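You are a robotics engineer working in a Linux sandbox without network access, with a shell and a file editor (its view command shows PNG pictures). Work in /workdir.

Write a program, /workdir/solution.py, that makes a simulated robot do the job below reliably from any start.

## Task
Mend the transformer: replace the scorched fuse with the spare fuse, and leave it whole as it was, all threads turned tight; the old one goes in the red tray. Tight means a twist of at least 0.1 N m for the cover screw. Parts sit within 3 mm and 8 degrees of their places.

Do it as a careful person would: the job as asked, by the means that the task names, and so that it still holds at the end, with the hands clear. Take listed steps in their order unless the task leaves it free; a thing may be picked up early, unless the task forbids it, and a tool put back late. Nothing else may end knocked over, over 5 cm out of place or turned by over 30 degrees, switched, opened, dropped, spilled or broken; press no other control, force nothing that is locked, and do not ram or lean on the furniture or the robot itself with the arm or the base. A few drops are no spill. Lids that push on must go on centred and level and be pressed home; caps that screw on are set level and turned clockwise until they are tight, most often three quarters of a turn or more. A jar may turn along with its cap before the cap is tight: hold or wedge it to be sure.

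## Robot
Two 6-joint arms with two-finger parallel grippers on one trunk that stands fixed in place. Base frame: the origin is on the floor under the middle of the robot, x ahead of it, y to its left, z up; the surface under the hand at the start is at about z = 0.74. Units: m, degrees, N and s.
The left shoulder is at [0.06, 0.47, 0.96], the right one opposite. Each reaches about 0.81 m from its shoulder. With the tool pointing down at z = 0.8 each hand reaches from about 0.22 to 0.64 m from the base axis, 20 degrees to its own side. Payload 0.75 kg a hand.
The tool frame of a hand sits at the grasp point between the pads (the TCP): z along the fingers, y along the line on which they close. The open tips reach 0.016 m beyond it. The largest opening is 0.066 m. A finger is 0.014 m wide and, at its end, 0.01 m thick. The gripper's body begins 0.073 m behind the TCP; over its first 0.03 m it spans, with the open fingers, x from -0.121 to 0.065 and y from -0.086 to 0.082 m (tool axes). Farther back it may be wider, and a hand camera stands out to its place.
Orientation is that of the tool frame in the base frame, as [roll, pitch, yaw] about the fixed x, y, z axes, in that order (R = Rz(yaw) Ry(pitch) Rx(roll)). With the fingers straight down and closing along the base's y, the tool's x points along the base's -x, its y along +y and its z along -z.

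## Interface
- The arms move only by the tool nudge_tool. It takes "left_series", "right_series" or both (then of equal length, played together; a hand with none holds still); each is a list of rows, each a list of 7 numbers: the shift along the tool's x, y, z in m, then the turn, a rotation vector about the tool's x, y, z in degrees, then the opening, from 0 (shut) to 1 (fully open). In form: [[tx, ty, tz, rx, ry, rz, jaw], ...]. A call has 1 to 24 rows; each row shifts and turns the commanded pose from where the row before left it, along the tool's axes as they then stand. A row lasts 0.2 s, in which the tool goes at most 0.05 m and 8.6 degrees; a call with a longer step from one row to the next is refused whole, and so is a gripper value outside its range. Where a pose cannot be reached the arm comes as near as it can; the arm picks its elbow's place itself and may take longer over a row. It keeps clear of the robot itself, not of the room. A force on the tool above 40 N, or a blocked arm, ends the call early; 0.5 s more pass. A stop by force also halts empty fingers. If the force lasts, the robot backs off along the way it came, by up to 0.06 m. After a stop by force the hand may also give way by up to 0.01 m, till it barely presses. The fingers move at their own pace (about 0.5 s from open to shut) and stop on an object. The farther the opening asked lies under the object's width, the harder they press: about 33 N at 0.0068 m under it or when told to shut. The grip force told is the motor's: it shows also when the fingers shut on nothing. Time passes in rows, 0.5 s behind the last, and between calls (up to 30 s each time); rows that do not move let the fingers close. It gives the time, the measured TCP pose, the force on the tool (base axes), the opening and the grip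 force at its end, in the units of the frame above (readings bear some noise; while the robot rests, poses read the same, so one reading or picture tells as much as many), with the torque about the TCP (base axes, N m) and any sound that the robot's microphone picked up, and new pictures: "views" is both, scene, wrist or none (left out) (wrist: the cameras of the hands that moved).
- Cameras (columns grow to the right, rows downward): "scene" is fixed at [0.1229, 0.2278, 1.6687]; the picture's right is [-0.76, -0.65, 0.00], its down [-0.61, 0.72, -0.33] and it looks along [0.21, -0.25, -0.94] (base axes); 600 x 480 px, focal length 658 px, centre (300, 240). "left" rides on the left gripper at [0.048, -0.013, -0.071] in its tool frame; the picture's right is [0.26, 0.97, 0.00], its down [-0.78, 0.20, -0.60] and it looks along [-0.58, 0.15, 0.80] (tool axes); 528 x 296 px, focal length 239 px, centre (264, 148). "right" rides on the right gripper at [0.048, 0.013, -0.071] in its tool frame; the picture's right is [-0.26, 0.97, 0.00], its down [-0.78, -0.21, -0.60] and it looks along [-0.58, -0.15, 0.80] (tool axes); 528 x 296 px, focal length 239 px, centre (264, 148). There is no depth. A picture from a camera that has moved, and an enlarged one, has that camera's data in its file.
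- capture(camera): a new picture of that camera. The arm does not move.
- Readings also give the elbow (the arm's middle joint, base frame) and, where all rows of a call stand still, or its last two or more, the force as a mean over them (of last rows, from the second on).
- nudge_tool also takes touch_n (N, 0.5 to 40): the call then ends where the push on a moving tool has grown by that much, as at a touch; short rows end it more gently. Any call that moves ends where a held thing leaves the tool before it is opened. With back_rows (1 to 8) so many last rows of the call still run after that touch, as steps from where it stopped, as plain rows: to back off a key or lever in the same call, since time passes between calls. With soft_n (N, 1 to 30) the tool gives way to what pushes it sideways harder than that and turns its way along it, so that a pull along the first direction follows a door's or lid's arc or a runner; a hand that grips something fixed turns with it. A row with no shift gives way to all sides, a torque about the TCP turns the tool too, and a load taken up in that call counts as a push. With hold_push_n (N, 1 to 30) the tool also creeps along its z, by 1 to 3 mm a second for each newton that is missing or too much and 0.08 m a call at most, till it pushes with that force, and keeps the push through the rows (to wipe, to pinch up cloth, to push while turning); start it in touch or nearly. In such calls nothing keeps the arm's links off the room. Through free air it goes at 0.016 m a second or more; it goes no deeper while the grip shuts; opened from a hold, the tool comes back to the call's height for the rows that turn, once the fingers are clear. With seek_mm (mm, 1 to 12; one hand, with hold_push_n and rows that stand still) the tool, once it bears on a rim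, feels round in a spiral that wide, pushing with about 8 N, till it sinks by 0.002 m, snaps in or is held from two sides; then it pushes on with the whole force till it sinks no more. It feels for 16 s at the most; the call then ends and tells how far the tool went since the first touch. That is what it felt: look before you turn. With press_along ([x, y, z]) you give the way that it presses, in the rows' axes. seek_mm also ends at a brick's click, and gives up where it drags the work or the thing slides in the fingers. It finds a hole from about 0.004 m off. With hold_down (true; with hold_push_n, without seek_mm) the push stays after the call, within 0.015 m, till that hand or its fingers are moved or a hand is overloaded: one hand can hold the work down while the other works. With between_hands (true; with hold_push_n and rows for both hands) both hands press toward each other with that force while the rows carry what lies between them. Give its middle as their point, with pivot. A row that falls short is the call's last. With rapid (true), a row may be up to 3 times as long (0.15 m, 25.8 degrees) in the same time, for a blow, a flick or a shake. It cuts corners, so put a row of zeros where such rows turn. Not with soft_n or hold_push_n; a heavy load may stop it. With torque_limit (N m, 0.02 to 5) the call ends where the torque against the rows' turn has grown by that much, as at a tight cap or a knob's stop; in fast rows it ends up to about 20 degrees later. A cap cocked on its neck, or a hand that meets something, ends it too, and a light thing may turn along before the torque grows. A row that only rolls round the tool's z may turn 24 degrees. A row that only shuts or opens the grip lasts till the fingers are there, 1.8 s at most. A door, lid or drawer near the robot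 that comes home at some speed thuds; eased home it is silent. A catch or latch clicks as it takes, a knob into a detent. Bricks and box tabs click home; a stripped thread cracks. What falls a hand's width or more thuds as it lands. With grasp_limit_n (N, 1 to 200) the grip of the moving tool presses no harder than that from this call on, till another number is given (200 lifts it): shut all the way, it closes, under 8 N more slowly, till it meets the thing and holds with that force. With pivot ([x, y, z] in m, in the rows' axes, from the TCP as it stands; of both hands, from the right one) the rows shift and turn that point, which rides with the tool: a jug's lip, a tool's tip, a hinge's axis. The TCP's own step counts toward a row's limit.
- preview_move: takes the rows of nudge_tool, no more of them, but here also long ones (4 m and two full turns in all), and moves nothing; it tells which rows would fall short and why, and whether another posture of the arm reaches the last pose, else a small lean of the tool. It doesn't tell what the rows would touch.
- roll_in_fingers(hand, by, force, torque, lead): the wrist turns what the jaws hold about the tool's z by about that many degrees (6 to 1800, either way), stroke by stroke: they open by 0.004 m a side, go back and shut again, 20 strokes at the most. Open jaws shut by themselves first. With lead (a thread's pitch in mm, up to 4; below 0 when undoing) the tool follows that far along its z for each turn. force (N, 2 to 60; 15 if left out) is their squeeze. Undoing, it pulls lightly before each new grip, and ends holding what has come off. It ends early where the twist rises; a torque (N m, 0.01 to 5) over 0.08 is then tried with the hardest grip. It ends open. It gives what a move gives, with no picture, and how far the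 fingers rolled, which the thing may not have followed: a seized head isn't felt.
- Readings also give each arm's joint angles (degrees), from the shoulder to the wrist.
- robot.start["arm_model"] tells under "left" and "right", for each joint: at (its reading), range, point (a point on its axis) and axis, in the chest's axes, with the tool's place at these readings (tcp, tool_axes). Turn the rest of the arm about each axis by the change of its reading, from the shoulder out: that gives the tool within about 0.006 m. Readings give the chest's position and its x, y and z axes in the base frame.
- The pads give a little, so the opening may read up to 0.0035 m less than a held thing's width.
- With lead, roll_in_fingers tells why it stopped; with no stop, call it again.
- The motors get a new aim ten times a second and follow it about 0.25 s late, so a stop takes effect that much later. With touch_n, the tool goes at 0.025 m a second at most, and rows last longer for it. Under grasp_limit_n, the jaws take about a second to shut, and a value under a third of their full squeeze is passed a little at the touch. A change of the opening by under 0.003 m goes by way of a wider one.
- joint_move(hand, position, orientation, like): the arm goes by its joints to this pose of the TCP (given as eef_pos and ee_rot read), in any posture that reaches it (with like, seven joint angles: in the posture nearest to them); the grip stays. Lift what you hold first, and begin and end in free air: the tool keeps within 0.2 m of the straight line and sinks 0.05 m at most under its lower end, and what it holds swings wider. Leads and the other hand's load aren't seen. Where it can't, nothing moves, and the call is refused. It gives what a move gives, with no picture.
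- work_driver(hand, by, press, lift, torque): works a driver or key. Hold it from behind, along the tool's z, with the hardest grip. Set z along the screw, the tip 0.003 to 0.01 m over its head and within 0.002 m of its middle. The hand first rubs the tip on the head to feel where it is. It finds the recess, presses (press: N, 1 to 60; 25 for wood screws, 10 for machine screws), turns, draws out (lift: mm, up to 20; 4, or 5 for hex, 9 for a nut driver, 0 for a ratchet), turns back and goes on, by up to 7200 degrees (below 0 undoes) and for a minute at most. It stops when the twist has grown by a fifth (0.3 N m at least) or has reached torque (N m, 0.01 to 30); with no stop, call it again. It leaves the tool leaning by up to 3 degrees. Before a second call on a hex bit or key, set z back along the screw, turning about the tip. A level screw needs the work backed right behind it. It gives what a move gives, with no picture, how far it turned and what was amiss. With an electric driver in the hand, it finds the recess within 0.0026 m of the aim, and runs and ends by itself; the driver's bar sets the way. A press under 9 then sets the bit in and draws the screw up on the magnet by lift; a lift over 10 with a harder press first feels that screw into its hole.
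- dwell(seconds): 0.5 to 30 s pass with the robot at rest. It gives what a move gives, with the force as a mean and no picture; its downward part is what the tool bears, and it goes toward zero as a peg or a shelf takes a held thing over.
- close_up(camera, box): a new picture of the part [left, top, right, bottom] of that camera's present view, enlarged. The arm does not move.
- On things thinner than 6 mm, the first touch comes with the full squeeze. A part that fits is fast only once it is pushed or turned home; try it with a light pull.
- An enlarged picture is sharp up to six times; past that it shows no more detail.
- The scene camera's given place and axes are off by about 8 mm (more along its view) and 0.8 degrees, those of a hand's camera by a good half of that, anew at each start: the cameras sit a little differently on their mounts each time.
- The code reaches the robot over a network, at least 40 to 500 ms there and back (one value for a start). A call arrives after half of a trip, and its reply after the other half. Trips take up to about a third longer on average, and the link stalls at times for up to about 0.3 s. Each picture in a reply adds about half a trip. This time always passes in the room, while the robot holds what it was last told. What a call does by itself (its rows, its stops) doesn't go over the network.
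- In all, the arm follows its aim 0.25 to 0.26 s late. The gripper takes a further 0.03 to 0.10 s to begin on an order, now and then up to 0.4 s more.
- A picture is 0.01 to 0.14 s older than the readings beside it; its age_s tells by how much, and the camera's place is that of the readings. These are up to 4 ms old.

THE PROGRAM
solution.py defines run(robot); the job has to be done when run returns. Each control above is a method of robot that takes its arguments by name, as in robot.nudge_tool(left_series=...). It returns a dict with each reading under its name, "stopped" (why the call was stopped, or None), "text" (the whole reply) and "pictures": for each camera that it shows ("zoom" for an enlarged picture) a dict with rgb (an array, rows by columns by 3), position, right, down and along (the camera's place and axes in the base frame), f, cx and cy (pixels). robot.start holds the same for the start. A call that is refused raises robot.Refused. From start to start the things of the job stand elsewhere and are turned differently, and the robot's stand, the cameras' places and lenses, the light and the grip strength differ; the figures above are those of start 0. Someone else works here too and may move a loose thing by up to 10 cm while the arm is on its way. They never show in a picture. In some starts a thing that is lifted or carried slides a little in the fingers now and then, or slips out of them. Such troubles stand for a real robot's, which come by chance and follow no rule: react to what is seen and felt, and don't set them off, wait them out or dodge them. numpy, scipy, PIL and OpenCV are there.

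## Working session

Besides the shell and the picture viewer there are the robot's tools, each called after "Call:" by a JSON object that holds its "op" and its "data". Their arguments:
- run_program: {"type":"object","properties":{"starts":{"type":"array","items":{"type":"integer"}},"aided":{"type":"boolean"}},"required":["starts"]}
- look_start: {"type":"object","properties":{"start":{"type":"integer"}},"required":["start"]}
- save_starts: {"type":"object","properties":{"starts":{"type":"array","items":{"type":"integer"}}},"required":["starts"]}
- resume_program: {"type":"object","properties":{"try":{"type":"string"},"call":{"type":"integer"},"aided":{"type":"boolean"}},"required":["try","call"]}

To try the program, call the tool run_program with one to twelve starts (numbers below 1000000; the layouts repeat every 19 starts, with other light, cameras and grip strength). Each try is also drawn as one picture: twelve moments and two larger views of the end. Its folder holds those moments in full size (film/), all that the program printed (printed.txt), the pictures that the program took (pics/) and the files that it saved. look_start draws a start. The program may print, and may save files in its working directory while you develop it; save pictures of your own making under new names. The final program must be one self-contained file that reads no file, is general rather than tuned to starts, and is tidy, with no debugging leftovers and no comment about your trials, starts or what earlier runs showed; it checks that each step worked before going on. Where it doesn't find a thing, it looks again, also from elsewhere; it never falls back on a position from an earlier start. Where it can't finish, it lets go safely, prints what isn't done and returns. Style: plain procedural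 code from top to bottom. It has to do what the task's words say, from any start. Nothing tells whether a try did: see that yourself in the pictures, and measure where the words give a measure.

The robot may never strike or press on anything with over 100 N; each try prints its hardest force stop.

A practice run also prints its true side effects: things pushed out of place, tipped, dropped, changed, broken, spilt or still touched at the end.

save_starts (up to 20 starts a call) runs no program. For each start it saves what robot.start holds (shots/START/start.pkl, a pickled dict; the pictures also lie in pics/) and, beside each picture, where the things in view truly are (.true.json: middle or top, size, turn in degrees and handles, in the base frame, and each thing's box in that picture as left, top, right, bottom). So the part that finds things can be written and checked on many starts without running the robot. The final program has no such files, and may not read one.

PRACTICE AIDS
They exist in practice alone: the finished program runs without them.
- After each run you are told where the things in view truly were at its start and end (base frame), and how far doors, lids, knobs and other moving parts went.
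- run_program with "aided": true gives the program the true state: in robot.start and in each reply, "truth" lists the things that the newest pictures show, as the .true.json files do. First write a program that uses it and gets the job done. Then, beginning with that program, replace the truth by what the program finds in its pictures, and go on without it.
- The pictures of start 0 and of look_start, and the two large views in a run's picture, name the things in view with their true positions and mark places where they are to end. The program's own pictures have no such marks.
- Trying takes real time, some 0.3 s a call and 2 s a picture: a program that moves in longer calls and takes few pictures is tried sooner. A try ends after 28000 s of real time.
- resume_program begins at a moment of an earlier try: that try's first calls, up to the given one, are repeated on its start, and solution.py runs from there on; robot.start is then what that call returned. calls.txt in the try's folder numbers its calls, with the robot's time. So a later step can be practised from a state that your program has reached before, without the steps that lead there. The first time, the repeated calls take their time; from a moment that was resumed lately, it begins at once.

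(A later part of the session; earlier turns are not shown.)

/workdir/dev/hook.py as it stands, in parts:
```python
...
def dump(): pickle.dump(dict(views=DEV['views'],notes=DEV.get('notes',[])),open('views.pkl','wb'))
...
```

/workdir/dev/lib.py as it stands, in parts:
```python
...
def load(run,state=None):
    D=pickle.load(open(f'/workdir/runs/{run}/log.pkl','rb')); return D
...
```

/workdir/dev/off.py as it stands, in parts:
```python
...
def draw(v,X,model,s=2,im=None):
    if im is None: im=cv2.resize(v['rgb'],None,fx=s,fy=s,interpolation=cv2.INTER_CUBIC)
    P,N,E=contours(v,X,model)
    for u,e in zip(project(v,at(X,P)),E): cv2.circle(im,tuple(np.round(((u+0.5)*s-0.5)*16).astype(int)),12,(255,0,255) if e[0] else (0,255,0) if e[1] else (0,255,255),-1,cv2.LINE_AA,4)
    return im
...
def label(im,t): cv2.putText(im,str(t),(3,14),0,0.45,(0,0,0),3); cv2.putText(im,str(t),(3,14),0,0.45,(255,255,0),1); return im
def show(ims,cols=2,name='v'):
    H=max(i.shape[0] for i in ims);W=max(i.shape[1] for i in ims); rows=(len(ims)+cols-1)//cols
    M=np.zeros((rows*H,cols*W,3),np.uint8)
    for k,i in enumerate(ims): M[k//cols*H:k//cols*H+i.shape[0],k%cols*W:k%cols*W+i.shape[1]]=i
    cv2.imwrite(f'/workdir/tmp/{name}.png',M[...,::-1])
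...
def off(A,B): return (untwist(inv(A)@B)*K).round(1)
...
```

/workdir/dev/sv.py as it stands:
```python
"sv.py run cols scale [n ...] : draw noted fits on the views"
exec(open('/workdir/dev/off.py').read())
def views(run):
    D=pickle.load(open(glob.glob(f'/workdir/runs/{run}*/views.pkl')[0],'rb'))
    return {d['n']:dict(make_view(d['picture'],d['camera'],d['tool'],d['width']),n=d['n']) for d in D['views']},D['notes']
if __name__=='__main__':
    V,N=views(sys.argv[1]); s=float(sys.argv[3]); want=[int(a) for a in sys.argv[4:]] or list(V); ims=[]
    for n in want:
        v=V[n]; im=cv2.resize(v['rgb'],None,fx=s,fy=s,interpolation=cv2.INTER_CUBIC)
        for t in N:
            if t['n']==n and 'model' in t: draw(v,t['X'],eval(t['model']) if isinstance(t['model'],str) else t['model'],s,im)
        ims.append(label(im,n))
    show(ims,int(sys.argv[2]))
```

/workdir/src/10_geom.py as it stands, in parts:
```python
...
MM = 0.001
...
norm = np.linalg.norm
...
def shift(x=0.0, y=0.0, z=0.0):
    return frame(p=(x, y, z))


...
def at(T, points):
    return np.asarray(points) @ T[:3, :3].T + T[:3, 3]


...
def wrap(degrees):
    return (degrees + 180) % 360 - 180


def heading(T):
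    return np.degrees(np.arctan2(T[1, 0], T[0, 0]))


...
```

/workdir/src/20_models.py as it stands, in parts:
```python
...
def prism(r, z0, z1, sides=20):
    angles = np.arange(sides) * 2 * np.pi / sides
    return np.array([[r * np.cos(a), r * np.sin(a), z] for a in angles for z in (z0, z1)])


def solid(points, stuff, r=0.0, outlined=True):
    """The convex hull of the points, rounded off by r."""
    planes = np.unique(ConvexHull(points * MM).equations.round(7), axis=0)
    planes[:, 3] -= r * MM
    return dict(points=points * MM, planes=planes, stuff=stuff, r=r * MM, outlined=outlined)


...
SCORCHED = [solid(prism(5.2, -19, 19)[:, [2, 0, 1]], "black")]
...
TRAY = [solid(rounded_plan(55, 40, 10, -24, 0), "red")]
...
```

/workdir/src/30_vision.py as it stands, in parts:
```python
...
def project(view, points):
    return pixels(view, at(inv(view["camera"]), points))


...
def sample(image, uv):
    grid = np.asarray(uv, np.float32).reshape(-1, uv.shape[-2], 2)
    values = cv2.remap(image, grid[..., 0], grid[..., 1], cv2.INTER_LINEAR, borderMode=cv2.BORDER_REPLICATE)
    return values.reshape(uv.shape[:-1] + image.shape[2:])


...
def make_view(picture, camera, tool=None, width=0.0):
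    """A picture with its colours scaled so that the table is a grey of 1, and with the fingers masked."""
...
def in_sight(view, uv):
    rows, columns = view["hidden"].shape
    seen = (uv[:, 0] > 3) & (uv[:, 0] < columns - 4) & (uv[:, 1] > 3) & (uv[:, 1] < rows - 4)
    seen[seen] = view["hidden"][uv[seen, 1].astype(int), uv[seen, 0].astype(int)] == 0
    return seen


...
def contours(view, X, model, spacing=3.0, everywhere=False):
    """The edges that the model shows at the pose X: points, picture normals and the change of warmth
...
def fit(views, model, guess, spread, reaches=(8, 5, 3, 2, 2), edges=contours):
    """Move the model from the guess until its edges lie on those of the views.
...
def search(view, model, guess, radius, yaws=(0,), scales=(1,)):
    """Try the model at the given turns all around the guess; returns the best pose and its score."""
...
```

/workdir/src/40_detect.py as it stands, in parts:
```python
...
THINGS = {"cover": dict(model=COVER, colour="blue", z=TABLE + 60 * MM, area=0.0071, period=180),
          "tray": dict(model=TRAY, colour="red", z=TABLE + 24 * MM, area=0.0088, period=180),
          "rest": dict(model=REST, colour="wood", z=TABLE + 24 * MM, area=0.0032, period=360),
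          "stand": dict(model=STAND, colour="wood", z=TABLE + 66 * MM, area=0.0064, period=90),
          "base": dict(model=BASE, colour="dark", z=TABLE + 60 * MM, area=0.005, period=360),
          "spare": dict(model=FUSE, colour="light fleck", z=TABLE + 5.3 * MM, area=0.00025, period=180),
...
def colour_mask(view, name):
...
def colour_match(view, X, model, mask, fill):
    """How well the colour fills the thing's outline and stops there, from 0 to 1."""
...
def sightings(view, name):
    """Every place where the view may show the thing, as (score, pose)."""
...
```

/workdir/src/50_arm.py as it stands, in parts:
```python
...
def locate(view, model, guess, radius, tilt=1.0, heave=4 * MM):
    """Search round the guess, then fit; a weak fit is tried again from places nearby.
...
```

```bash
cd /workdir && cat src/40_detect.py; grep -n "THINGS" -A14 src/20_models.py | head -40
```

```text
# ---------------------------------------------------------------- finding things by colour and shape

# z: height of the model's origin; area: what shows in its colour from above (m^2); period: of its symmetry (degrees)
THINGS = {"cover": dict(model=COVER, colour="blue", z=TABLE + 60 * MM, area=0.0071, period=180),
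          "tray": dict(model=TRAY, colour="red", z=TABLE + 24 * MM, area=0.0088, period=180),
          "rest": dict(model=REST, colour="wood", z=TABLE + 24 * MM, area=0.0032, period=360),
          "stand": dict(model=STAND, colour="wood", z=TABLE + 66 * MM, area=0.0064, period=90),
          "base": dict(model=BASE, colour="dark", z=TABLE + 60 * MM, area=0.005, period=360),
          "spare": dict(model=FUSE, colour="light fleck", z=TABLE + 5.3 * MM, area=0.00025, period=180),
          "scorched": dict(model=SCORCHED, colour="dark fleck", z=TABLE + 5.3 * MM, area=0.0004, period=180)}


def colour_mask(view, name):
    c = view["colour"]
    total = c.sum(2) + 0.15
    r, g, b = (c[..., i] / total for i in range(3))
    if name == "dark":
        return (total < 1.9) & (b - r < 0.04)
    if name == "light fleck":
        around = cv2.medianBlur((25 * total).clip(0, 255).astype(np.uint8), 51) / 25
        return (total > 1.25 * around) & (abs(r - b) < 0.06)
    if name == "dark fleck":
        return total < 0.68 * cv2.medianBlur((25 * total).clip(0, 255).astype(np.uint8), 51) / 25
    if name == "blue":
        return b - r > 0.075
    if name == "red":
        return (r - g > 0.14) & (g - b < 0.09)
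    return (r - b > 0.085) & (r - g < 0.16) & (g - b > 0.035)


def on_table(point):
    return 0.1 < point[0] < 0.75 and abs(point[1]) < 0.7


def shape_mask(view, X, parts):
    mask = np.zeros_like(view["hidden"])
    for part in parts:
        fill_hull(mask, project(view, at(X, part["points"])))
    return mask


def colour_match(view, X, model, mask, fill):
    """How well the colour fills the thing's outline and stops there, from 0 to 1."""
    shape = shape_mask(view, X, model[:1])
    free = (view["hidden"] == 0) & (shape_mask(view, X, model[1:]) == 0)
    inside = (shape > 0) & free
    ring = (cv2.dilate(shape, np.ones((13, 13), np.uint8)) > cv2.dilate(shape, np.ones((7, 7), np.uint8))) & free
    if inside.sum() < 30 or ring.sum() < 30:
        return 0.0
    return min(1.0, mask[inside].mean() / fill) * max(0.0, 1 - 2 * mask[ring].mean())


def likeness(view, name, guess, mask):
    """Fit the thing from the guess; returns how well it then matches the view, and its pose."""
    model = THINGS[name]["model"]
    X, share = fit([view], model, guess, [0.02, 0.02, 0.008, 2, 2, 15], (6, 4, 3, 2))
    if name == "rest":  # the white fuse tells one end from the other
        X = max((X, X @ shift(x=2 * model[0]["points"][:, 0].mean()) @ turn(z=180)),
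                key=lambda Y: sample(view["colour"], project(view, at(Y, FUSE[0]["points"] / 2)))[:, 2].mean())
        X, share = fit([view], model, X, [0.005, 0.005, 0.005, 2, 2, 5], (3, 2))
    seen = len(contours(view, X, model)[0]) / max(1, len(contours(view, X, model, everywhere=True)[0]))
    if name in FUSES:  # unlike a stripe, it has ends
        beyond = project(view, at(X, [[x * MM, 0, 0] for x in (-32, -29, -26, 26, 29, 32)]))
        beyond = beyond[in_sight(view, beyond)]
        share *= 1 - sample(mask.astype(np.float32), beyond).mean() if len(beyond) else 0.0
    if name == "spare":  # round and shiny, it is light on one side only
        return np.sqrt(share * seen) * colour_match(view, X, model, mask, 0.6), X
    if name == "base":  # of many colours, it is known by its edges alone
        return share * np.sqrt(seen), X
    return share * np.sqrt(seen) * colour_match(view, X, model, mask, 1.0), X


def sightings(view, name):
    """Every place where the view may show the thing, as (score, pose)."""
    thing = THINGS[name]
    model, mask = thing["model"], colour_mask(view, thing["colour"])
    middle, length = model[0]["points"].mean(0), np.ptp(model[0]["points"][:, 0])
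    count, _, stats, centres = cv2.connectedComponentsWithStats(
        cv2.morphologyEx(mask.astype(np.uint8), cv2.MORPH_OPEN, np.ones((3, 3), np.uint8)))
    found = []
    for i in range(1, count):
        spot = ground(view, centres[i], thing["z"] + middle[2])
        C = at(inv(view["camera"]), spot)
        size = stats[i, cv2.CC_STAT_AREA] * (C[2] / view["f"]) ** 2 / thing["area"]
        if on_table(spot) and 0.2 < size < 3.5:
            X, _ = search(view, model, shift(*spot - middle), 0.03, range(0, thing["period"], 12))
            found.append(max((likeness(view, name, X @ shift(x=slide * length), mask) for slide in (0, -0.15, 0.15)),
                             key=lambda sighting: sighting[0]))
    return found
```

```bash
cd /workdir && python3 dev/sv.py 076_start210 3 0.8 190 199 226 && cp tmp/v.png tmp/a.png && python3 dev/sv.py 076_start214 3 0.8 179 182 207 221 235 && python3 - <<'E'
import cv2,numpy as np
a,b=cv2.imread('/workdir/tmp/a.png'),cv2.imread('/workdir/tmp/v.png')
cv2.imwrite('/workdir/tmp/v.png',np.vstack([a,b]))
E
dev/lg.sh 076_start210 'TROUBLE|upright|released' 330 | head -4;  dev/lg.sh 076_start214 'gripped|shut|pull|fuse in hand' 200 | head; grep -n "SCORCHED\|^FUSE\|PLAIN_FUSE\|^TRAY" -A2 src/20_models.py | head -30
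```

```text
135 t260 TROUBLE open_transformer the cover slipped out of the fingers [cover [.299, -.032, .772] y-11] [base [.313, -.034, .768] y-11] [screw [.297, -.036, .803] y117 t62] [spare [.318, .114, .764] y-97 t9] [tray [.44, .13, .752] y-90]
142 t267 upright .65 .134 [cover [.299, -.032, .772] y-11] [screw [.297, -.036, .803] y117 t62]
171 t317 released [cover [.307, -.137, .767] y-11] [base [.313, -.035, .768] y-11] [screw [.305, -.141, .798] y106 t63]
224 t420 TROUBLE bin_old_fuse cannot get a good look at the tray [cover [.307, -.137, .767] y-11] [base [.313, -.038, .768] y-13] [screw [.305, -.141, .798] y106 t63] [spare [.318, .114, .764] y-97 t9] [scorched [.247, -.359, 1.044] y35 t10] [tray [.44, .13, .752] y-90]
167 t283 shut F=[-8.8, -5.6, 2.4] Tz=-.02 w=8.7 
167 t283 gripped scorched [scorched [.532, -.166, .772] y-78]
168 t284 pull F=[1.9, .8, -9.0] Tz=-.05 w=8.7 
169 t286 pull F=[5.6, 4.4, -11.0] Tz=-.07 w=8.7 
170 t286 pull F=[4.9, 4.9, -12.0] Tz=-.07 w=8.7 
171 t288 pull F=[3.6, 3.1, -5.8] Tz=-.04 w=8.7 heard: pop
57:FUSE = [solid(prism(r, x0, x1)[:, [2, 0, 1]], stuff)
58-        for r, x0, x1, stuff in ((5.0, -10.4, 10.4, "white"), (5.3, 10.4, 19, "metal"), (5.3, -19, -10.4, "metal"))]
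59:PLAIN_FUSE = [solid(prism(5.2, -19, 19)[:, [2, 0, 1]], "metal")]  # for when its caps look as light as its body
60:SCORCHED = [solid(prism(5.2, -19, 19)[:, [2, 0, 1]], "black")]
61-BOARD = [block(-27.3, 62.7, -20, 20, -24, -12, "wood")]  # the fuse rest, from the middle of the fuse on it
62-REST = BOARD + FUSE + [solid(prism(5.3, 19, 19.2)[:, [2, 0, 1]], "wood")]  # the fuse's end mirrors the board
63:TRAY = [solid(rounded_plan(55, 40, 10, -24, 0), "red")]
64-STAND = [block(-40, 40, -40, 40, -66, 0, "wood")]
65-
```

View /workdir/tmp/v.png

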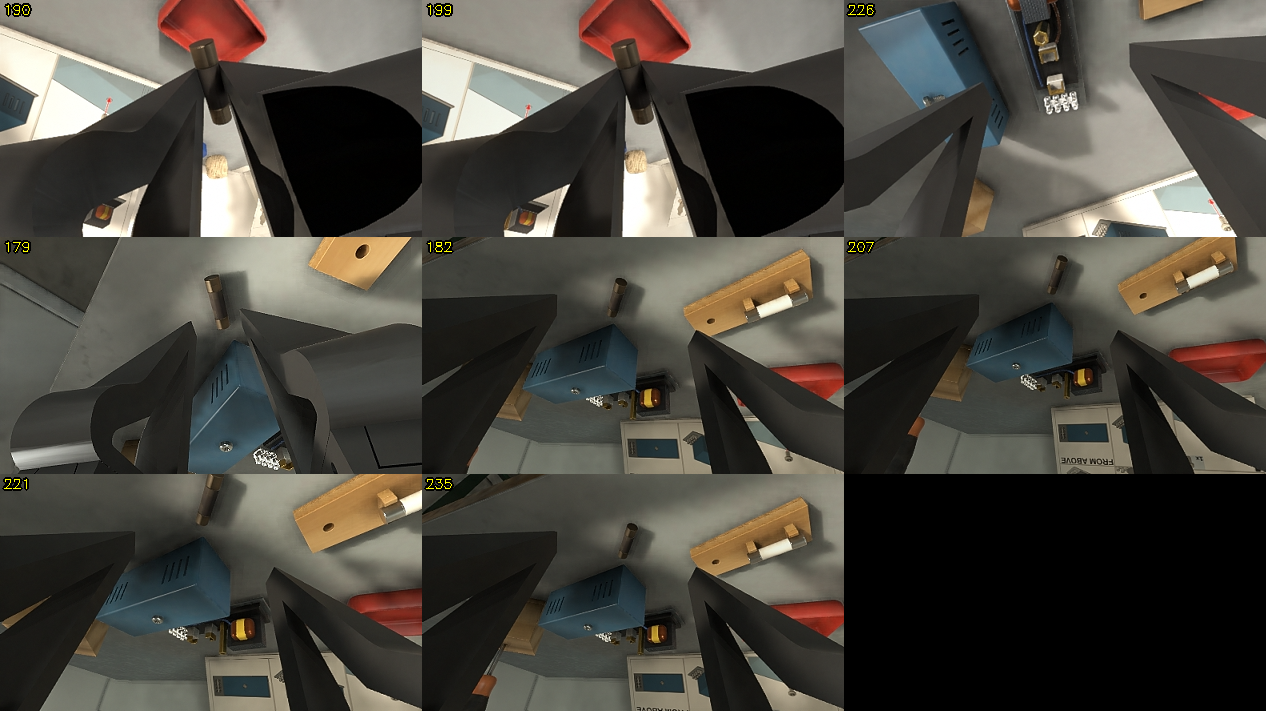

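```bash
cd /workdir && cat > dev/i2.py <<'E'
import sys; sys.argv=sys.argv[:1]
exec(open('/workdir/dev/sv.py').read().split("if __name__")[0])
V,N=views('076_start214'); ims=[]
for n in (182,207,221,235):
    v=V[n]; m=colour_mask(v,'dark fleck'); ss=sorted(sightings(v,'scorched'),key=lambda s:norm(s[1][:2,3]-[.345,-.094]))
    s,X=ss[0]; sh=fit([v],SCORCHED,X,[.001]*3+[1,1,1],(2,))[1]
    print(n,round(s,2),X[:3,3],heading(X),'share',sh,'cm',colour_match(v,X,SCORCHED,m,1.0))
    u=project(v,X[:3,3]).astype(int); sl=np.s_[max(0,u[1]-45)*3:(u[1]+45)*3,(u[0]-45)*3:(u[0]+45)*3]
    ims+=[draw(v,X,SCORCHED,3)[sl],cv2.resize(np.dstack([m*255]*3).astype(np.uint8),None,fx=3,fy=3)[sl]]
    c=v['colour']; w=(c[...,0]-c[...,2])/(c.sum(2)+.15)
    ims+=[cv2.resize(np.dstack([(w*1500+100).clip(0,255)]*3).astype(np.uint8),None,fx=3,fy=3)[sl]]
V,N=views('076_start210')
for n in (190,199):
    v=V[n]; m=colour_mask(v,'red'); s,X=max(sightings(v,'tray'),key=lambda s:s[0]); sh=fit([v],TRAY,X,[.001]*3+[1,1,1],(2,))[1]
    print(n,s,X[:3,3],heading(X),sh,colour_match(v,X,TRAY,m,1.0),len(contours(v,X,TRAY)[0])/len(contours(v,X,TRAY,everywhere=True)[0]))
    ims.append(draw(v,X,TRAY,1)[:270,130:400])
show(ims,6)
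E
python3 dev/i2.py
```

```text
182 0.27 [ 0.34 -0.09  0.74] 150.65866755904068 share 0.5510204081632653 cm 0.5192824989020641
207 0.23 [ 0.34 -0.09  0.74] 150.61939276850543 share 0.44 cm 0.5287981859410431
221 0.12 [ 0.35 -0.09  0.74] 151.49091673989258 share 0.41379310344827586 cm 0.3318240033884289
235 0.44 [ 0.35 -0.09  0.74] 143.18376373455035 share 0.8695652173913043 cm 0.5081346186369018
190 0.4208218886000662 [0.45 0.12 0.76] 85.16374807003723 0.625 0.892055059164453 0.5555555555555556
199 0.44122827404876086 [0.45 0.13 0.76] 85.47650788465309 0.6883116883116883 0.8836424957841484 0.5539568345323741
```

View /workdir/tmp/v.png

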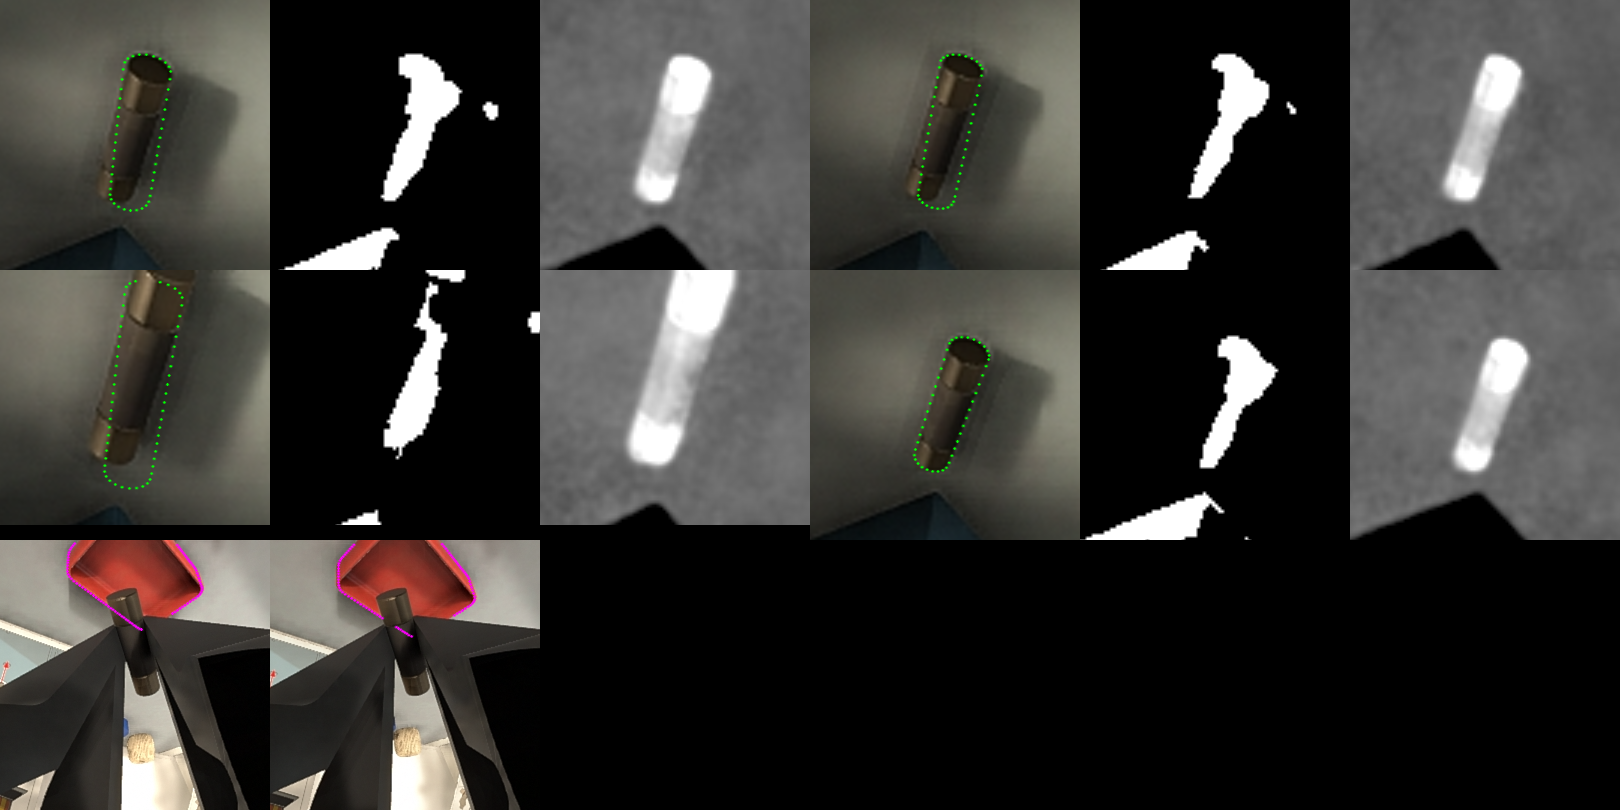

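```bash
cd /workdir && grep -n "WARMTH =\|LIGHTNESS =" -A1 src/*.py; nproc; cat > dev/i3.py <<'E'
import sys,re; sys.argv=sys.argv[:1]
exec(open('/workdir/dev/sv.py').read().split("if __name__")[0])
data=[]
for f in sorted(glob.glob('/workdir/runs/0[3-9]*/out.txt')):
    t=open(f).read()
    ms=list(re.finditer(r'^(\d+) t\d+ lies \[scorched \[([^\]]*)\] y(-?\d+)',t,re.M))
    if not ms or not os.path.exists(f.replace('out.txt','views.pkl')): continue
    D=pickle.load(open(f.replace('out.txt','views.pkl'),'rb'))
    for m in ms:
        n0=int(m[1]); p=np.array(eval(m[2])); e=re.search(r'^(\d+) t\d+ (shut|gripped)',t[m.end():],re.M); n1=int(e[1]) if e else n0+60
        rec=[int(x) for x in re.findall(r'^(\d+) t\d+ recognise scorched',t,re.M)]
        for d in D['views']:
            if n0<=d['n']<n1: data.append(dict(d,run=f.split('/')[-2],p=p,yaw=int(m[3]),rec=d['n'] in rec))
print(len(data),len({d['run'] for d in data}),sum(d['rec'] for d in data))
pickle.dump(data,open('/workdir/tmp/scorched.pkl','wb'))
ims=[];seen=set()
for d in data:
    if d['rec'] and d['run'] not in seen:
        seen.add(d['run']); v=make_view(d['picture'],d['camera'],d['tool'],d['width']); u=project(v,d['p']).astype(int)
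        c=v['colour']; w=(c[...,0]-c[...,2])/(c.sum(2)+.15)
        def crop(im): return cv2.getRectSubPix(im,(90,90),tuple(map(float,u)))
        ims.append(np.hstack([label(crop(v['rgb']),d['run'][:3]+d['run'][9:]),crop(np.dstack([(w*1500+100).clip(0,255)]*3).astype(np.uint8)),crop(np.dstack([colour_mask(v,'dark fleck')*255]*3).astype(np.uint8))]))
show(ims,5)
E
python3 dev/i3.py
```

```text
src/20_models.py:3:WARMTH = {"brass": 2, "copper": 2, "wood": 2, "red": 3, "orange": 3, "blue": -2}
src/20_models.py:4:LIGHTNESS = {"black": 0, "iron": 1, "plate": 2, "metal": 2, "white": 4}
src/20_models.py-5-
2
130 6 21
```

View /workdir/tmp/v.png

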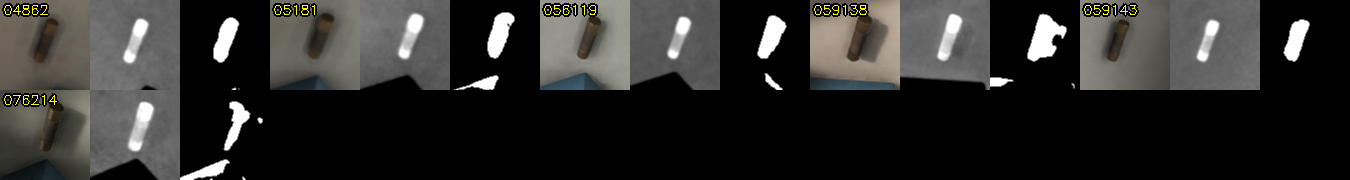

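```bash
cd /workdir && cat > dev/i4.py <<'E'
import sys,re; sys.argv=sys.argv[:1]
exec(open('/workdir/dev/sv.py').read().split("if __name__")[0])
data=pickle.load(open('/workdir/tmp/scorched.pkl','rb'))
data=[d for d in data if d['run']!='076_start214' or d['n']<236]
_cm=colour_mask
def colour_mask(view,name):
    if name!='brown fleck': return _cm(view,name)
    c=view['colour']; total=c.sum(2)+.15; warm=(c[...,0]-c[...,2])/total
    around=cv2.medianBlur((25*total).clip(0,255).astype(np.uint8),51)/25
    wa=(cv2.medianBlur((400*warm+128).clip(0,255).astype(np.uint8),51)-128.0)/400
    return (warm>wa+0.035)&(total<1.2*around)
BROWN=[solid(prism(5.2,-19,19)[:,[2,0,1]],'brass')]
for d in data:
    v=make_view(d['picture'],d['camera'],d['tool'],d['width']); out=[]
    if not in_sight(v,project(v,d['p'][None]))[0] or v['f']>700: continue
    for col,mod in (('dark fleck',SCORCHED),('brown fleck',SCORCHED),('brown fleck',BROWN)):
        THINGS['scorched'].update(colour=col,model=mod); t=time.time()
        ss=sightings(v,'scorched'); near=[s for s in ss if norm(s[1][:2,3]-d['p'][:2])<.035]; far=[s for s in ss if norm(s[1][:2,3]-d['p'][:2])>=.035]
        s,X=max(near,key=lambda s:s[0],default=(0,None)); f,Y=max(far,key=lambda s:s[0],default=(0,None))
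        out.append(f"{s:.2f} {'' if X is None else round(wrap(2*(heading(X)-d['yaw']))/2):>4} far {f:.2f} {'' if f<.45 else Y[:2,3]} {time.time()-t:.0f}s")
    print(d['run'][9:],d['n'],'R'*d['rec'],f"d{norm(d['camera'][:3,3]-d['p']):.2f}",' | '.join(out),flush=True)
E
timeout 550 python3 dev/i4.py
```

```text
62 192  d0.13 0.56    1 far 0.14  1s | 0.81    1 far 0.25  1s | 0.87    2 far 0.31  1s
62 195 R d0.19 0.91    0 far 0.27  2s | 0.78    0 far 0.15  2s | 0.83    0 far 0.36  1s
62 197  d0.12 0.56   -1 far 0.20  1s | 0.88   -1 far 0.06  1s | 0.86   -1 far 0.13  1s
62 200  d0.10 0.35   -1 far 0.12  1s | 0.64   -1 far 0.00  1s | 0.87   -1 far 0.00  1s
62 202  d0.09 0.00      far 0.00  0s | 0.00      far 0.00  0s | 0.00      far 0.00  0s
62 204  d0.09 0.00      far 0.00  0s | 0.00      far 0.00  0s | 0.00      far 0.00  0s
62 206  d0.09 0.00      far 0.00  0s | 0.00      far 0.00  0s | 0.00      far 0.00  0s
62 208  d0.09 0.00      far 0.00  0s | 0.00      far 0.00  0s | 0.00      far 0.00  0s
81 223  d0.14 0.41   -3 far 0.66 [ 0.37 -0.01] 2s | 0.49    1 far 0.36  1s | 0.87    2 far 0.12  1s
81 226 R d0.19 0.70   -1 far 0.45  2s | 0.67   -1 far 0.16  2s | 0.76   -1 far 0.11  2s
81 228  d0.11 0.22    0 far 0.31  2s | 0.34    0 far 0.16  1s | 0.78   -1 far 0.21  1s
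81 231  d0.10 0.20   -1 far 0.26  1s | 0.33   -1 far 0.15  1s | 0.67   -1 far 0.12  1s
81 233  d0.09 0.00      far 0.02  0s | 0.00      far 0.00  0s | 0.00      far 0.00  0s
81 235  d0.09 0.00      far 0.04  0s | 0.00      far 0.00  0s | 0.00      far 0.00  0s
81 237  d0.09 0.00      far 0.04  0s | 0.00      far 0.00  0s | 0.00      far 0.00  0s
81 239  d0.09 0.00      far 0.05  0s | 0.00      far 0.00  0s | 0.00      far 0.00  0s
119 187  d0.14 0.45    2 far 0.00  1s | 0.75    2 far 0.03  1s | 0.87    2 far 0.13  1s
119 190 R d0.19 0.89   -1 far 0.18  1s | 0.82   -1 far 0.24  1s | 0.85   -1 far 0.29  1s
119 192  d0.12 0.38   -1 far 0.17  1s | 0.83   -1 far 0.15  2s | 0.88   -2 far 0.20  2s
119 194  d0.10 0.45   -1 far 0.18  1s | 0.74   -1 far 0.27  1s | 0.73   -1 far 0.10  1s
119 196  d0.10 0.00      far 0.02  0s | 0.00      far 0.00  0s | 0.00      far 0.00  0s
119 198  d0.10 0.00      far 0.01  0s | 0.00      far 0.00  0s | 0.00      far 0.00  0s
119 200  d0.10 0.00      far 0.01  0s | 0.00      far 0.00  0s | 0.00      far 0.00  0s
119 202  d0.09 0.00      far 0.00  0s | 0.00      far 0.00  0s | 0.00      far 0.00  0s
138 180  d0.14 0.25   -5 far 0.11  1s | 0.32   -5 far 0.01  1s | 0.78    1 far 0.19  1s
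138 183 R d0.18 0.52   -2 far 0.27  2s | 0.78   -2 far 0.23  2s | 0.81   -2 far 0.26  2s
138 185  d0.11 0.36   -2 far 0.17  1s | 0.71   -2 far 0.11  1s | 0.85   -2 far 0.18  1s
138 189  d0.10 0.38   -2 far 0.10  1s | 0.18   -9 far 0.25  1s | 0.79   -2 far 0.28  1s
138 191  d0.09 0.00      far 0.00  0s | 0.00      far 0.00  0s | 0.00      far 0.00  0s
143 294 R d0.21 0.88   -3 far 0.34  1s | 0.83   -3 far 0.31  1s | 0.85   -4 far 0.38  2s
143 297  d0.12 0.44   -4 far 0.11  2s | 0.78   -4 far 0.16  1s | 0.84   -5 far 0.12  1s
143 300  d0.10 0.42   -5 far 0.11  1s | 0.72   -5 far 0.05  1s | 0.83   -5 far 0.14  1s
143 302  d0.10 0.04   -4 far 0.00  0s | 0.00      far 0.00  0s | 0.00      far 0.00  0s
143 304  d0.10 0.12   -5 far 0.00  0s | 0.00      far 0.00  0s | 0.00      far 0.00  0s
143 306  d0.10 0.12   -5 far 0.00  0s | 0.00      far 0.00  0s | 0.00      far 0.00  0s
143 308  d0.10 0.12   -5 far 0.00  0s | 0.00      far 0.00  0s | 0.00      far 0.00  0s
143 322  d0.14 0.36  -12 far 0.00  1s | 0.32  -13 far 0.32  1s | 0.89   -4 far 0.11  1s
143 324 R d0.20 0.50  -13 far 0.38  1s | 0.37  -13 far 0.17  0s | 0.88   -4 far 0.07  0s
143 326  d0.13 0.24  -13 far 0.16  1s | 0.30  -12 far 0.13  0s | 0.87   -4 far 0.05  0s
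143 330 R d0.21 0.50  -12 far 0.36  1s | 0.52   -7 far 0.11  0s | 0.84   -3 far 0.17  0s
143 332  d1.05 0.82    0 far 0.47 [ 0.33 -0.42] 5s | 0.67    0 far 0.20  2s | 0.58    1 far 0.38  2s
143 336  d0.46 0.30    0 far 0.33  2s | 0.32    0 far 0.29  1s | 0.31   -2 far 0.49 [0.25 0.05] 1s
143 336  d0.42 0.54    0 far 0.28  2s | 0.51   -1 far 0.36  2s | 0.54   -2 far 0.32  2s
143 344 R d0.26 0.74   -4 far 0.27  2s | 0.77   -4 far 0.03  1s | 0.76   -4 far 0.01  1s
143 346  d0.13 0.45   -4 far 0.00  1s | 0.26  -13 far 0.19  1s | 0.88   -4 far 0.17  0s
143 350  d0.11 0.17  -13 far 0.00  1s | 0.69   -4 far 0.00  0s | 0.76   -4 far 0.00  0s
143 352  d0.10 0.00      far 0.00  0s | 0.00      far 0.00  0s | 0.00      far 0.00  0s
143 354  d0.10 0.00      far 0.00  0s | 0.00      far 0.00  0s | 0.00      far 0.00  0s
143 356  d0.10 0.00      far 0.00  0s | 0.00      far 0.00  0s | 0.00      far 0.00  0s
143 358  d0.10 0.00      far 0.00  0s | 0.00      far 0.00  0s | 0.00      far 0.00  0s
143 369  d0.14 0.52   -4 far 0.21  1s | 0.23  -14 far 0.15  1s | 0.87   -4 far 0.25  1s
143 372 R d0.19 0.84   -2 far 0.00  0s | 0.78   -2 far 0.00  0s | 0.81   -2 far 0.00  0s
143 398 R d0.19 0.40  -13 far 0.37  1s | 0.35  -12 far 0.22  1s | 0.69   -3 far 0.18  1s
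143 400  d1.01 0.90    1 far 0.51 [ 0.34 -0.42] 5s | 0.73    1 far 0.21  2s | 0.63    2 far 0.37  2s
143 404  d0.48 0.73   -3 far 0.32  1s | 0.65   -3 far 0.25  1s | 0.49   -4 far 0.45 [0.25 0.05] 1s
143 404  d0.42 0.79   -2 far 0.25  2s | 0.74   -2 far 0.38  1s | 0.72   -1 far 0.29  1s
143 409  d0.46 0.83   -3 far 0.36  3s | 0.75   -3 far 0.13  1s | 0.45    1 far 0.45 [ 0.34 -0.2 ] 1s
143 412 R d0.24 0.79   -4 far 0.42  1s | 0.82   -4 far 0.04  0s | 0.80   -5 far 0.13  0s
143 414  d0.12 0.49   -4 far 0.22  1s | 0.80   -4 far 0.02  1s | 0.84   -5 far 0.16  1s
143 418  d0.10 0.63   -4 far 0.08  1s | 0.79   -4 far 0.01  0s | 0.88   -4 far 0.09  0s
143 420  d0.09 0.06   -5 far 0.00  0s | 0.00      far 0.00  0s | 0.00      far 0.00  0s
143 422  d0.09 0.02  -14 far 0.00  0s | 0.00      far 0.00  0s | 0.00      far 0.00  0s
143 424  d0.09 0.02  -19 far 0.00  0s | 0.00      far 0.00  0s | 0.00      far 0.00  0s
143 426  d0.09 0.02  -19 far 0.00  0s | 0.00      far 0.00  0s | 0.00      far 0.00  0s
143 437  d0.14 0.32   -4 far 0.48 [ 0.3  -0.27] 1s | 0.23  -13 far 0.45 [0.25 0.03] 1s | 0.81   -5 far 0.17  1s
143 440 R d0.19 0.87   -2 far 0.00  1s | 0.77   -2 far 0.00  0s | 0.73   -2 far 0.00  0s
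143 462 R d0.18 0.63   -4 far 0.26  2s | 0.79   -4 far 0.10  1s | 0.80   -3 far 0.20  1s
143 464  d0.12 0.00      far 0.61 [0.32 0.07] 2s | 0.00      far 0.65 [0.32 0.07] 1s | 0.00      far 0.70 [0.32 0.07] 1s
143 468 R d0.20 0.00      far 0.75 [0.32 0.07] 2s | 0.00      far 0.76 [0.32 0.07] 1s | 0.00      far 0.70 [0.32 0.07] 1s
143 470 R d0.25 0.00      far 0.40  2s | 0.00      far 0.22  1s | 0.00      far 0.54 [0.32 0.08] 1s
143 472  d1.01 0.00      far 0.88 [0.3  0.07] 4s | 0.00      far 0.66 [0.3  0.07] 2s | 0.00      far 0.67 [0.3  0.07] 2s
143 476  d0.48 0.00      far 0.66 [0.32 0.09] 1s | 0.00      far 0.61 [0.32 0.09] 1s | 0.00      far 0.46 [0.25 0.05] 1s
143 476  d0.42 0.00      far 0.76 [0.33 0.08] 2s | 0.00      far 0.60 [0.33 0.08] 1s | 0.00      far 0.63 [0.33 0.08] 1s
143 481  d0.45 0.00      far 0.46 [ 0.37 -0.01] 2s | 0.00      far 0.14  1s | 0.00      far 0.48 [ 0.34 -0.19] 1s
143 484 R d0.18 0.00      far 0.36  2s | 0.00      far 0.29  1s | 0.00      far 0.86 [0.32 0.07] 1s
143 486  d1.01 0.00      far 0.88 [0.3  0.07] 5s | 0.00      far 0.67 [0.3  0.07] 2s | 0.00      far 0.64 [0.3  0.07] 2s
143 490  d0.48 0.00      far 0.66 [0.32 0.09] 2s | 0.00      far 0.62 [0.32 0.09] 1s | 0.00      far 0.46 [0.32 0.1 ] 1s
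143 490  d0.42 0.00      far 0.78 [0.33 0.08] 2s | 0.00      far 0.67 [0.33 0.08] 1s | 0.00      far 0.67 [0.33 0.08] 1s
143 495  d0.46 0.00      far 0.39  3s | 0.00      far 0.08  1s | 0.00      far 0.43  1s
143 498 R d0.24 0.00   -2 far 0.49 [0.32 0.08] 2s | 0.00      far 0.76 [0.32 0.08] 1s | 0.00      far 0.83 [0.32 0.07] 1s
143 500  d1.01 0.00      far 0.88 [0.3  0.07] 6s | 0.00      far 0.67 [0.3  0.07] 2s | 0.00      far 0.71 [0.3  0.07] 2s
143 504  d0.48 0.00      far 0.72 [0.32 0.09] 2s | 0.00      far 0.66 [0.32 0.09] 1s | 0.00      far 0.45 [0.32 0.1 ] 1s
143 504  d0.42 0.00      far 0.84 [0.33 0.08] 2s | 0.00      far 0.67 [0.33 0.08] 1s | 0.00      far 0.64 [0.33 0.08] 1s
143 509  d0.46 0.00      far 0.40  1s | 0.00      far 0.18  1s | 0.00      far 0.43  2s
143 511  d1.01 0.00      far 0.88 [0.3  0.07] 7s | 0.00      far 0.66 [0.3  0.07] 2s | 0.00      far 0.60 [0.3  0.07] 2s
143 515  d0.48 0.00      far 0.73 [0.32 0.09] 2s | 0.00      far 0.65 [0.32 0.09] 1s | 0.00      far 0.45 [0.25 0.05] 1s
143 515  d0.42 0.00      far 0.82 [0.33 0.08] 2s | 0.00      far 0.67 [0.33 0.08] 2s | 0.00      far 0.69 [0.33 0.08] 2s
214 179  d0.15 0.35    2 far 0.45  1s | 0.34    2 far 0.08  1s | 0.75    2 far 0.26  1s
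214 182 R d0.18 0.27    7 far 0.21  2s | 0.40    7 far 0.26  2s | 0.87   -1 far 0.22  2s
214 184  d0.83 0.42    1 far 0.38  6s | 0.80    1 far 0.25  2s | 0.81    1 far 0.23  3s
214 193  d0.43 0.46    5 far 0.40  2s | 0.65    5 far 0.15  1s | 0.81    1 far 0.28  1s
214 195  d0.83 0.72    1 far 0.56 [ 0.2  -0.14] 6s | 0.82    1 far 0.24  3s | 0.83    1 far 0.24  2s
214 199  d0.45 0.07   76 far 0.27  2s | 0.00      far 0.09  0s | 0.00      far 0.08  0s
214 204  d0.48 0.07    0 far 0.43  2s | 0.08    5 far 0.04  1s | 0.00  -41 far 0.02  1s
214 207 R d0.20 0.23    7 far 0.28  2s | 0.31    7 far 0.16  2s | 0.82   -1 far 0.31  2s
214 209  d0.83 0.71    1 far 0.51 [ 0.2  -0.14] 7s | 0.83    1 far 0.22  3s | 0.80    1 far 0.24  2s
214 218  d0.43 0.51    6 far 0.45  2s | 0.76    4 far 0.14  1s | 0.76    1 far 0.32  1s
214 221 R d0.15 0.22   -1 far 0.20  1s | 0.18   -1 far 0.17  2s | 0.68   -1 far 0.26  2s
214 223  d0.83 0.73    1 far 0.55 [ 0.2  -0.14] 5s | 0.83    1 far 0.23  2s | 0.84    1 far 0.27  2s
214 232  d0.43 0.39    5 far 0.31  2s | 0.64    4 far 0.13  1s | 0.65    1 far 0.35  1s
214 235 R d0.19 0.44   -1 far 0.35  2s | 0.74   -1 far 0.07  2s | 0.83   -1 far 0.26  2s
```

```bash
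cd /workdir && cat > dev/i5.py <<'E'
import sys,re; sys.argv=sys.argv[:1]
exec(open('/workdir/dev/sv.py').read().split("if __name__")[0])
out=[]
for f in sorted(glob.glob('/workdir/runs/0[5-9]*/out.txt'))[::-1]:
    t=open(f).read(); m=re.search(r'gripped scorched',t)
    if not m or not os.path.exists(f.replace('out.txt','views.pkl')): continue
    e=re.search(r'^(\d+) t\d+ recognise tray',t[m.end():],re.M)
    if not e: continue
    D=pickle.load(open(f.replace('out.txt','views.pkl'),'rb')); d=[d for d in D['views'] if d['n']==int(e[1]) and d['tool'] is not None]
    if not d or not 7e-3<d[0]['width']<12e-3: continue
    d=d[0]; v=make_view(d['picture'],d['camera'],d['tool'],d['width']); r=[]
    for xs in ((-7,-4,0,4,7),(13,15)):
        c=sample(v['colour'],project(v,at(d['tool'],np.array([[x,y,7.5] for x in xs for y in (-1,0,1)])*MM))); r.append(np.median((c[:,0]-c[:,2])/(c.sum(1)+.15)))
    out.append(r)
    if len(out)>=50: break
out=np.array(out); print(len(out)); np.set_printoptions(precision=3); print(np.sort(out[:,0])); print(np.sort(out[:,1]))
E
timeout 550 python3 dev/i5.py
```

```text
50
[0.021 0.022 0.023 0.025 0.026 0.027 0.028 0.028 0.029 0.031 0.032 0.032 0.032 0.035 0.035 0.036 0.039 0.04  0.04  0.04  0.041 0.041 0.042 0.042 0.043 0.043 0.043 0.043 0.044 0.045 0.046 0.048 0.048
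 0.049 0.05  0.051 0.051 0.052 0.053 0.056 0.06  0.064 0.066 0.069 0.074 0.077 0.081 0.083 0.101 0.117]
[0.108 0.116 0.116 0.12  0.121 0.125 0.127 0.127 0.128 0.128 0.129 0.13  0.13  0.131 0.131 0.132 0.134 0.136 0.137 0.137 0.139 0.139 0.141 0.141 0.142 0.142 0.143 0.143 0.144 0.144 0.144 0.144 0.144
 0.146 0.147 0.147 0.147 0.148 0.149 0.151 0.151 0.152 0.153 0.154 0.155 0.158 0.159 0.159 0.161 0.162]
```

```bash
cd /workdir && cat > dev/i6.py <<'E'
import sys,re; sys.argv=sys.argv[:1]
exec(open('/workdir/dev/sv.py').read().split("if __name__")[0])
BROWN=[solid(prism(5.2,-19,19)[:,[2,0,1]],'brass')]
ims=[]
for run in ('048_start62','051_start81','056_start119','059_start138','059_start143'):
    D=pickle.load(open(f'/workdir/runs/{run}/views.pkl','rb')); Vs={d['n']:d for d in D['views']}; k=0
    for t in D['notes']:
        if 'model' in t and not isinstance(t['model'],str) and len(t['model'])==1 and t['model'][0]['stuff']=='black' and t['n'] in Vs and k<7:
            d=Vs[t['n']]; v=make_view(d['picture'],d['camera'],d['tool'],d['width']); k+=1
            g=t['X']@shift(.001,.001); (A,a),(B,b)=(locate(v,m,g,.003,.5) for m in (SCORCHED,BROWN))
            print(run[4:],t['n'],round(v['f']),f'{a:.2f} {b:.2f}',off(A,B))
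            if v['f']>300 and k in (4,): ims+=[draw(v,A,SCORCHED,1)[:,100:430],draw(v,B,BROWN,1)[:,100:430]]
show(ims,4)
E
python3 dev/i6.py
```

```text
start62 195 239 0.96 0.96 [-4.2 -1.  -5.9 -0.   0.5 -0.1]
start62 197 239 0.98 0.83 [ 0.6  0.1 -1.   0.   0.  -0.1]
start62 200 239 0.89 0.92 [ 0.9  0.4 -1.6  0.   0.  -0.1]
start62 202 466 0.65 0.67 [ 0.1 -0.  -0.   0.  -0.1 -0. ]
start62 204 472 0.70 0.68 [ 0.1 -0.  -0.  -0.  -0.1 -0.1]
start62 206 472 0.74 0.70 [ 0.1 -0.  -0.  -0.  -0.  -0.1]
start62 208 469 0.71 0.68 [ 0.1 -0.   0.  -0.  -0.  -0.1]
start81 226 239 0.78 0.87 [-2.5 -0.3 -2.9 -0.  -0.   0. ]
start81 228 239 0.65 0.82 [ 0.6  0.1 -0.8 -0.  -0.  -0.2]
start81 231 239 0.79 0.86 [ 0.5  0.1 -0.5 -0.  -0.  -0.1]
start81 233 463 0.70 0.74 [ 0.2  0.1 -0.1 -0.  -0.1 -0.3]
start81 235 460 0.70 0.75 [ 0.1  0.  -0.   0.  -0.1 -0.4]
start81 237 460 0.65 0.74 [ 0.2  0.1 -0.1  0.  -0.1 -0.3]
start81 239 460 0.67 0.73 [ 0.1  0.  -0.   0.  -0.1 -0.3]
start119 190 239 1.00 0.98 [-1.6 -0.4 -1.7 -0.  -0.1  0.2]
start119 192 239 0.93 0.97 [-0.8 -0.2 -1.3 -0.   0.  -0.1]
start119 194 239 0.93 0.91 [-0.6 -0.1 -0.6  0.  -0.  -0.1]
start119 196 494 0.86 0.80 [-0.1 -0.  -0.1 -0.  -0.2  0.1]
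start119 198 485 0.81 0.75 [-0.1 -0.1 -0.1  0.  -0.2 -0.1]
start119 200 482 0.80 0.73 [-0.  -0.1 -0.  -0.  -0.2  0. ]
start119 202 472 0.83 0.76 [-0.1 -0.  -0.1  0.  -0.2 -0.1]
start138 183 239 0.96 0.94 [-0.7 -0.  -0.8  0.  -0.  -0. ]
start138 185 239 0.89 0.95 [-0.5 -0.1 -0.7 -0.   0.   0.2]
start138 189 239 0.91 0.96 [-0.6 -0.1 -0.9 -0.  -0.   0.1]
start138 191 451 0.91 0.90 [-0.1 -0.  -0.2  0.  -0.1 -0. ]
start143 294 239 0.98 0.95 [ 1.7  0.8 -2.8  0.   0.  -0.2]
start143 297 239 0.89 0.86 [ 3.2  0.1 -4.9 -0.   0.  -0.1]
start143 300 239 0.87 0.96 [ 0.6  0.  -1.1 -0.  -0.  -0. ]
start143 302 499 0.78 0.96 [-0.  -0.1  0.3 -0.  -0.   0.1]
start143 304 495 0.78 0.97 [-0.  -0.1  0.3 -0.  -0.   0.1]
start143 306 495 0.78 0.96 [-0.  -0.1  0.3 -0.  -0.1  0.1]
start143 308 495 0.78 0.95 [-0.  -0.1  0.3 -0.  -0.1  0.1]
```

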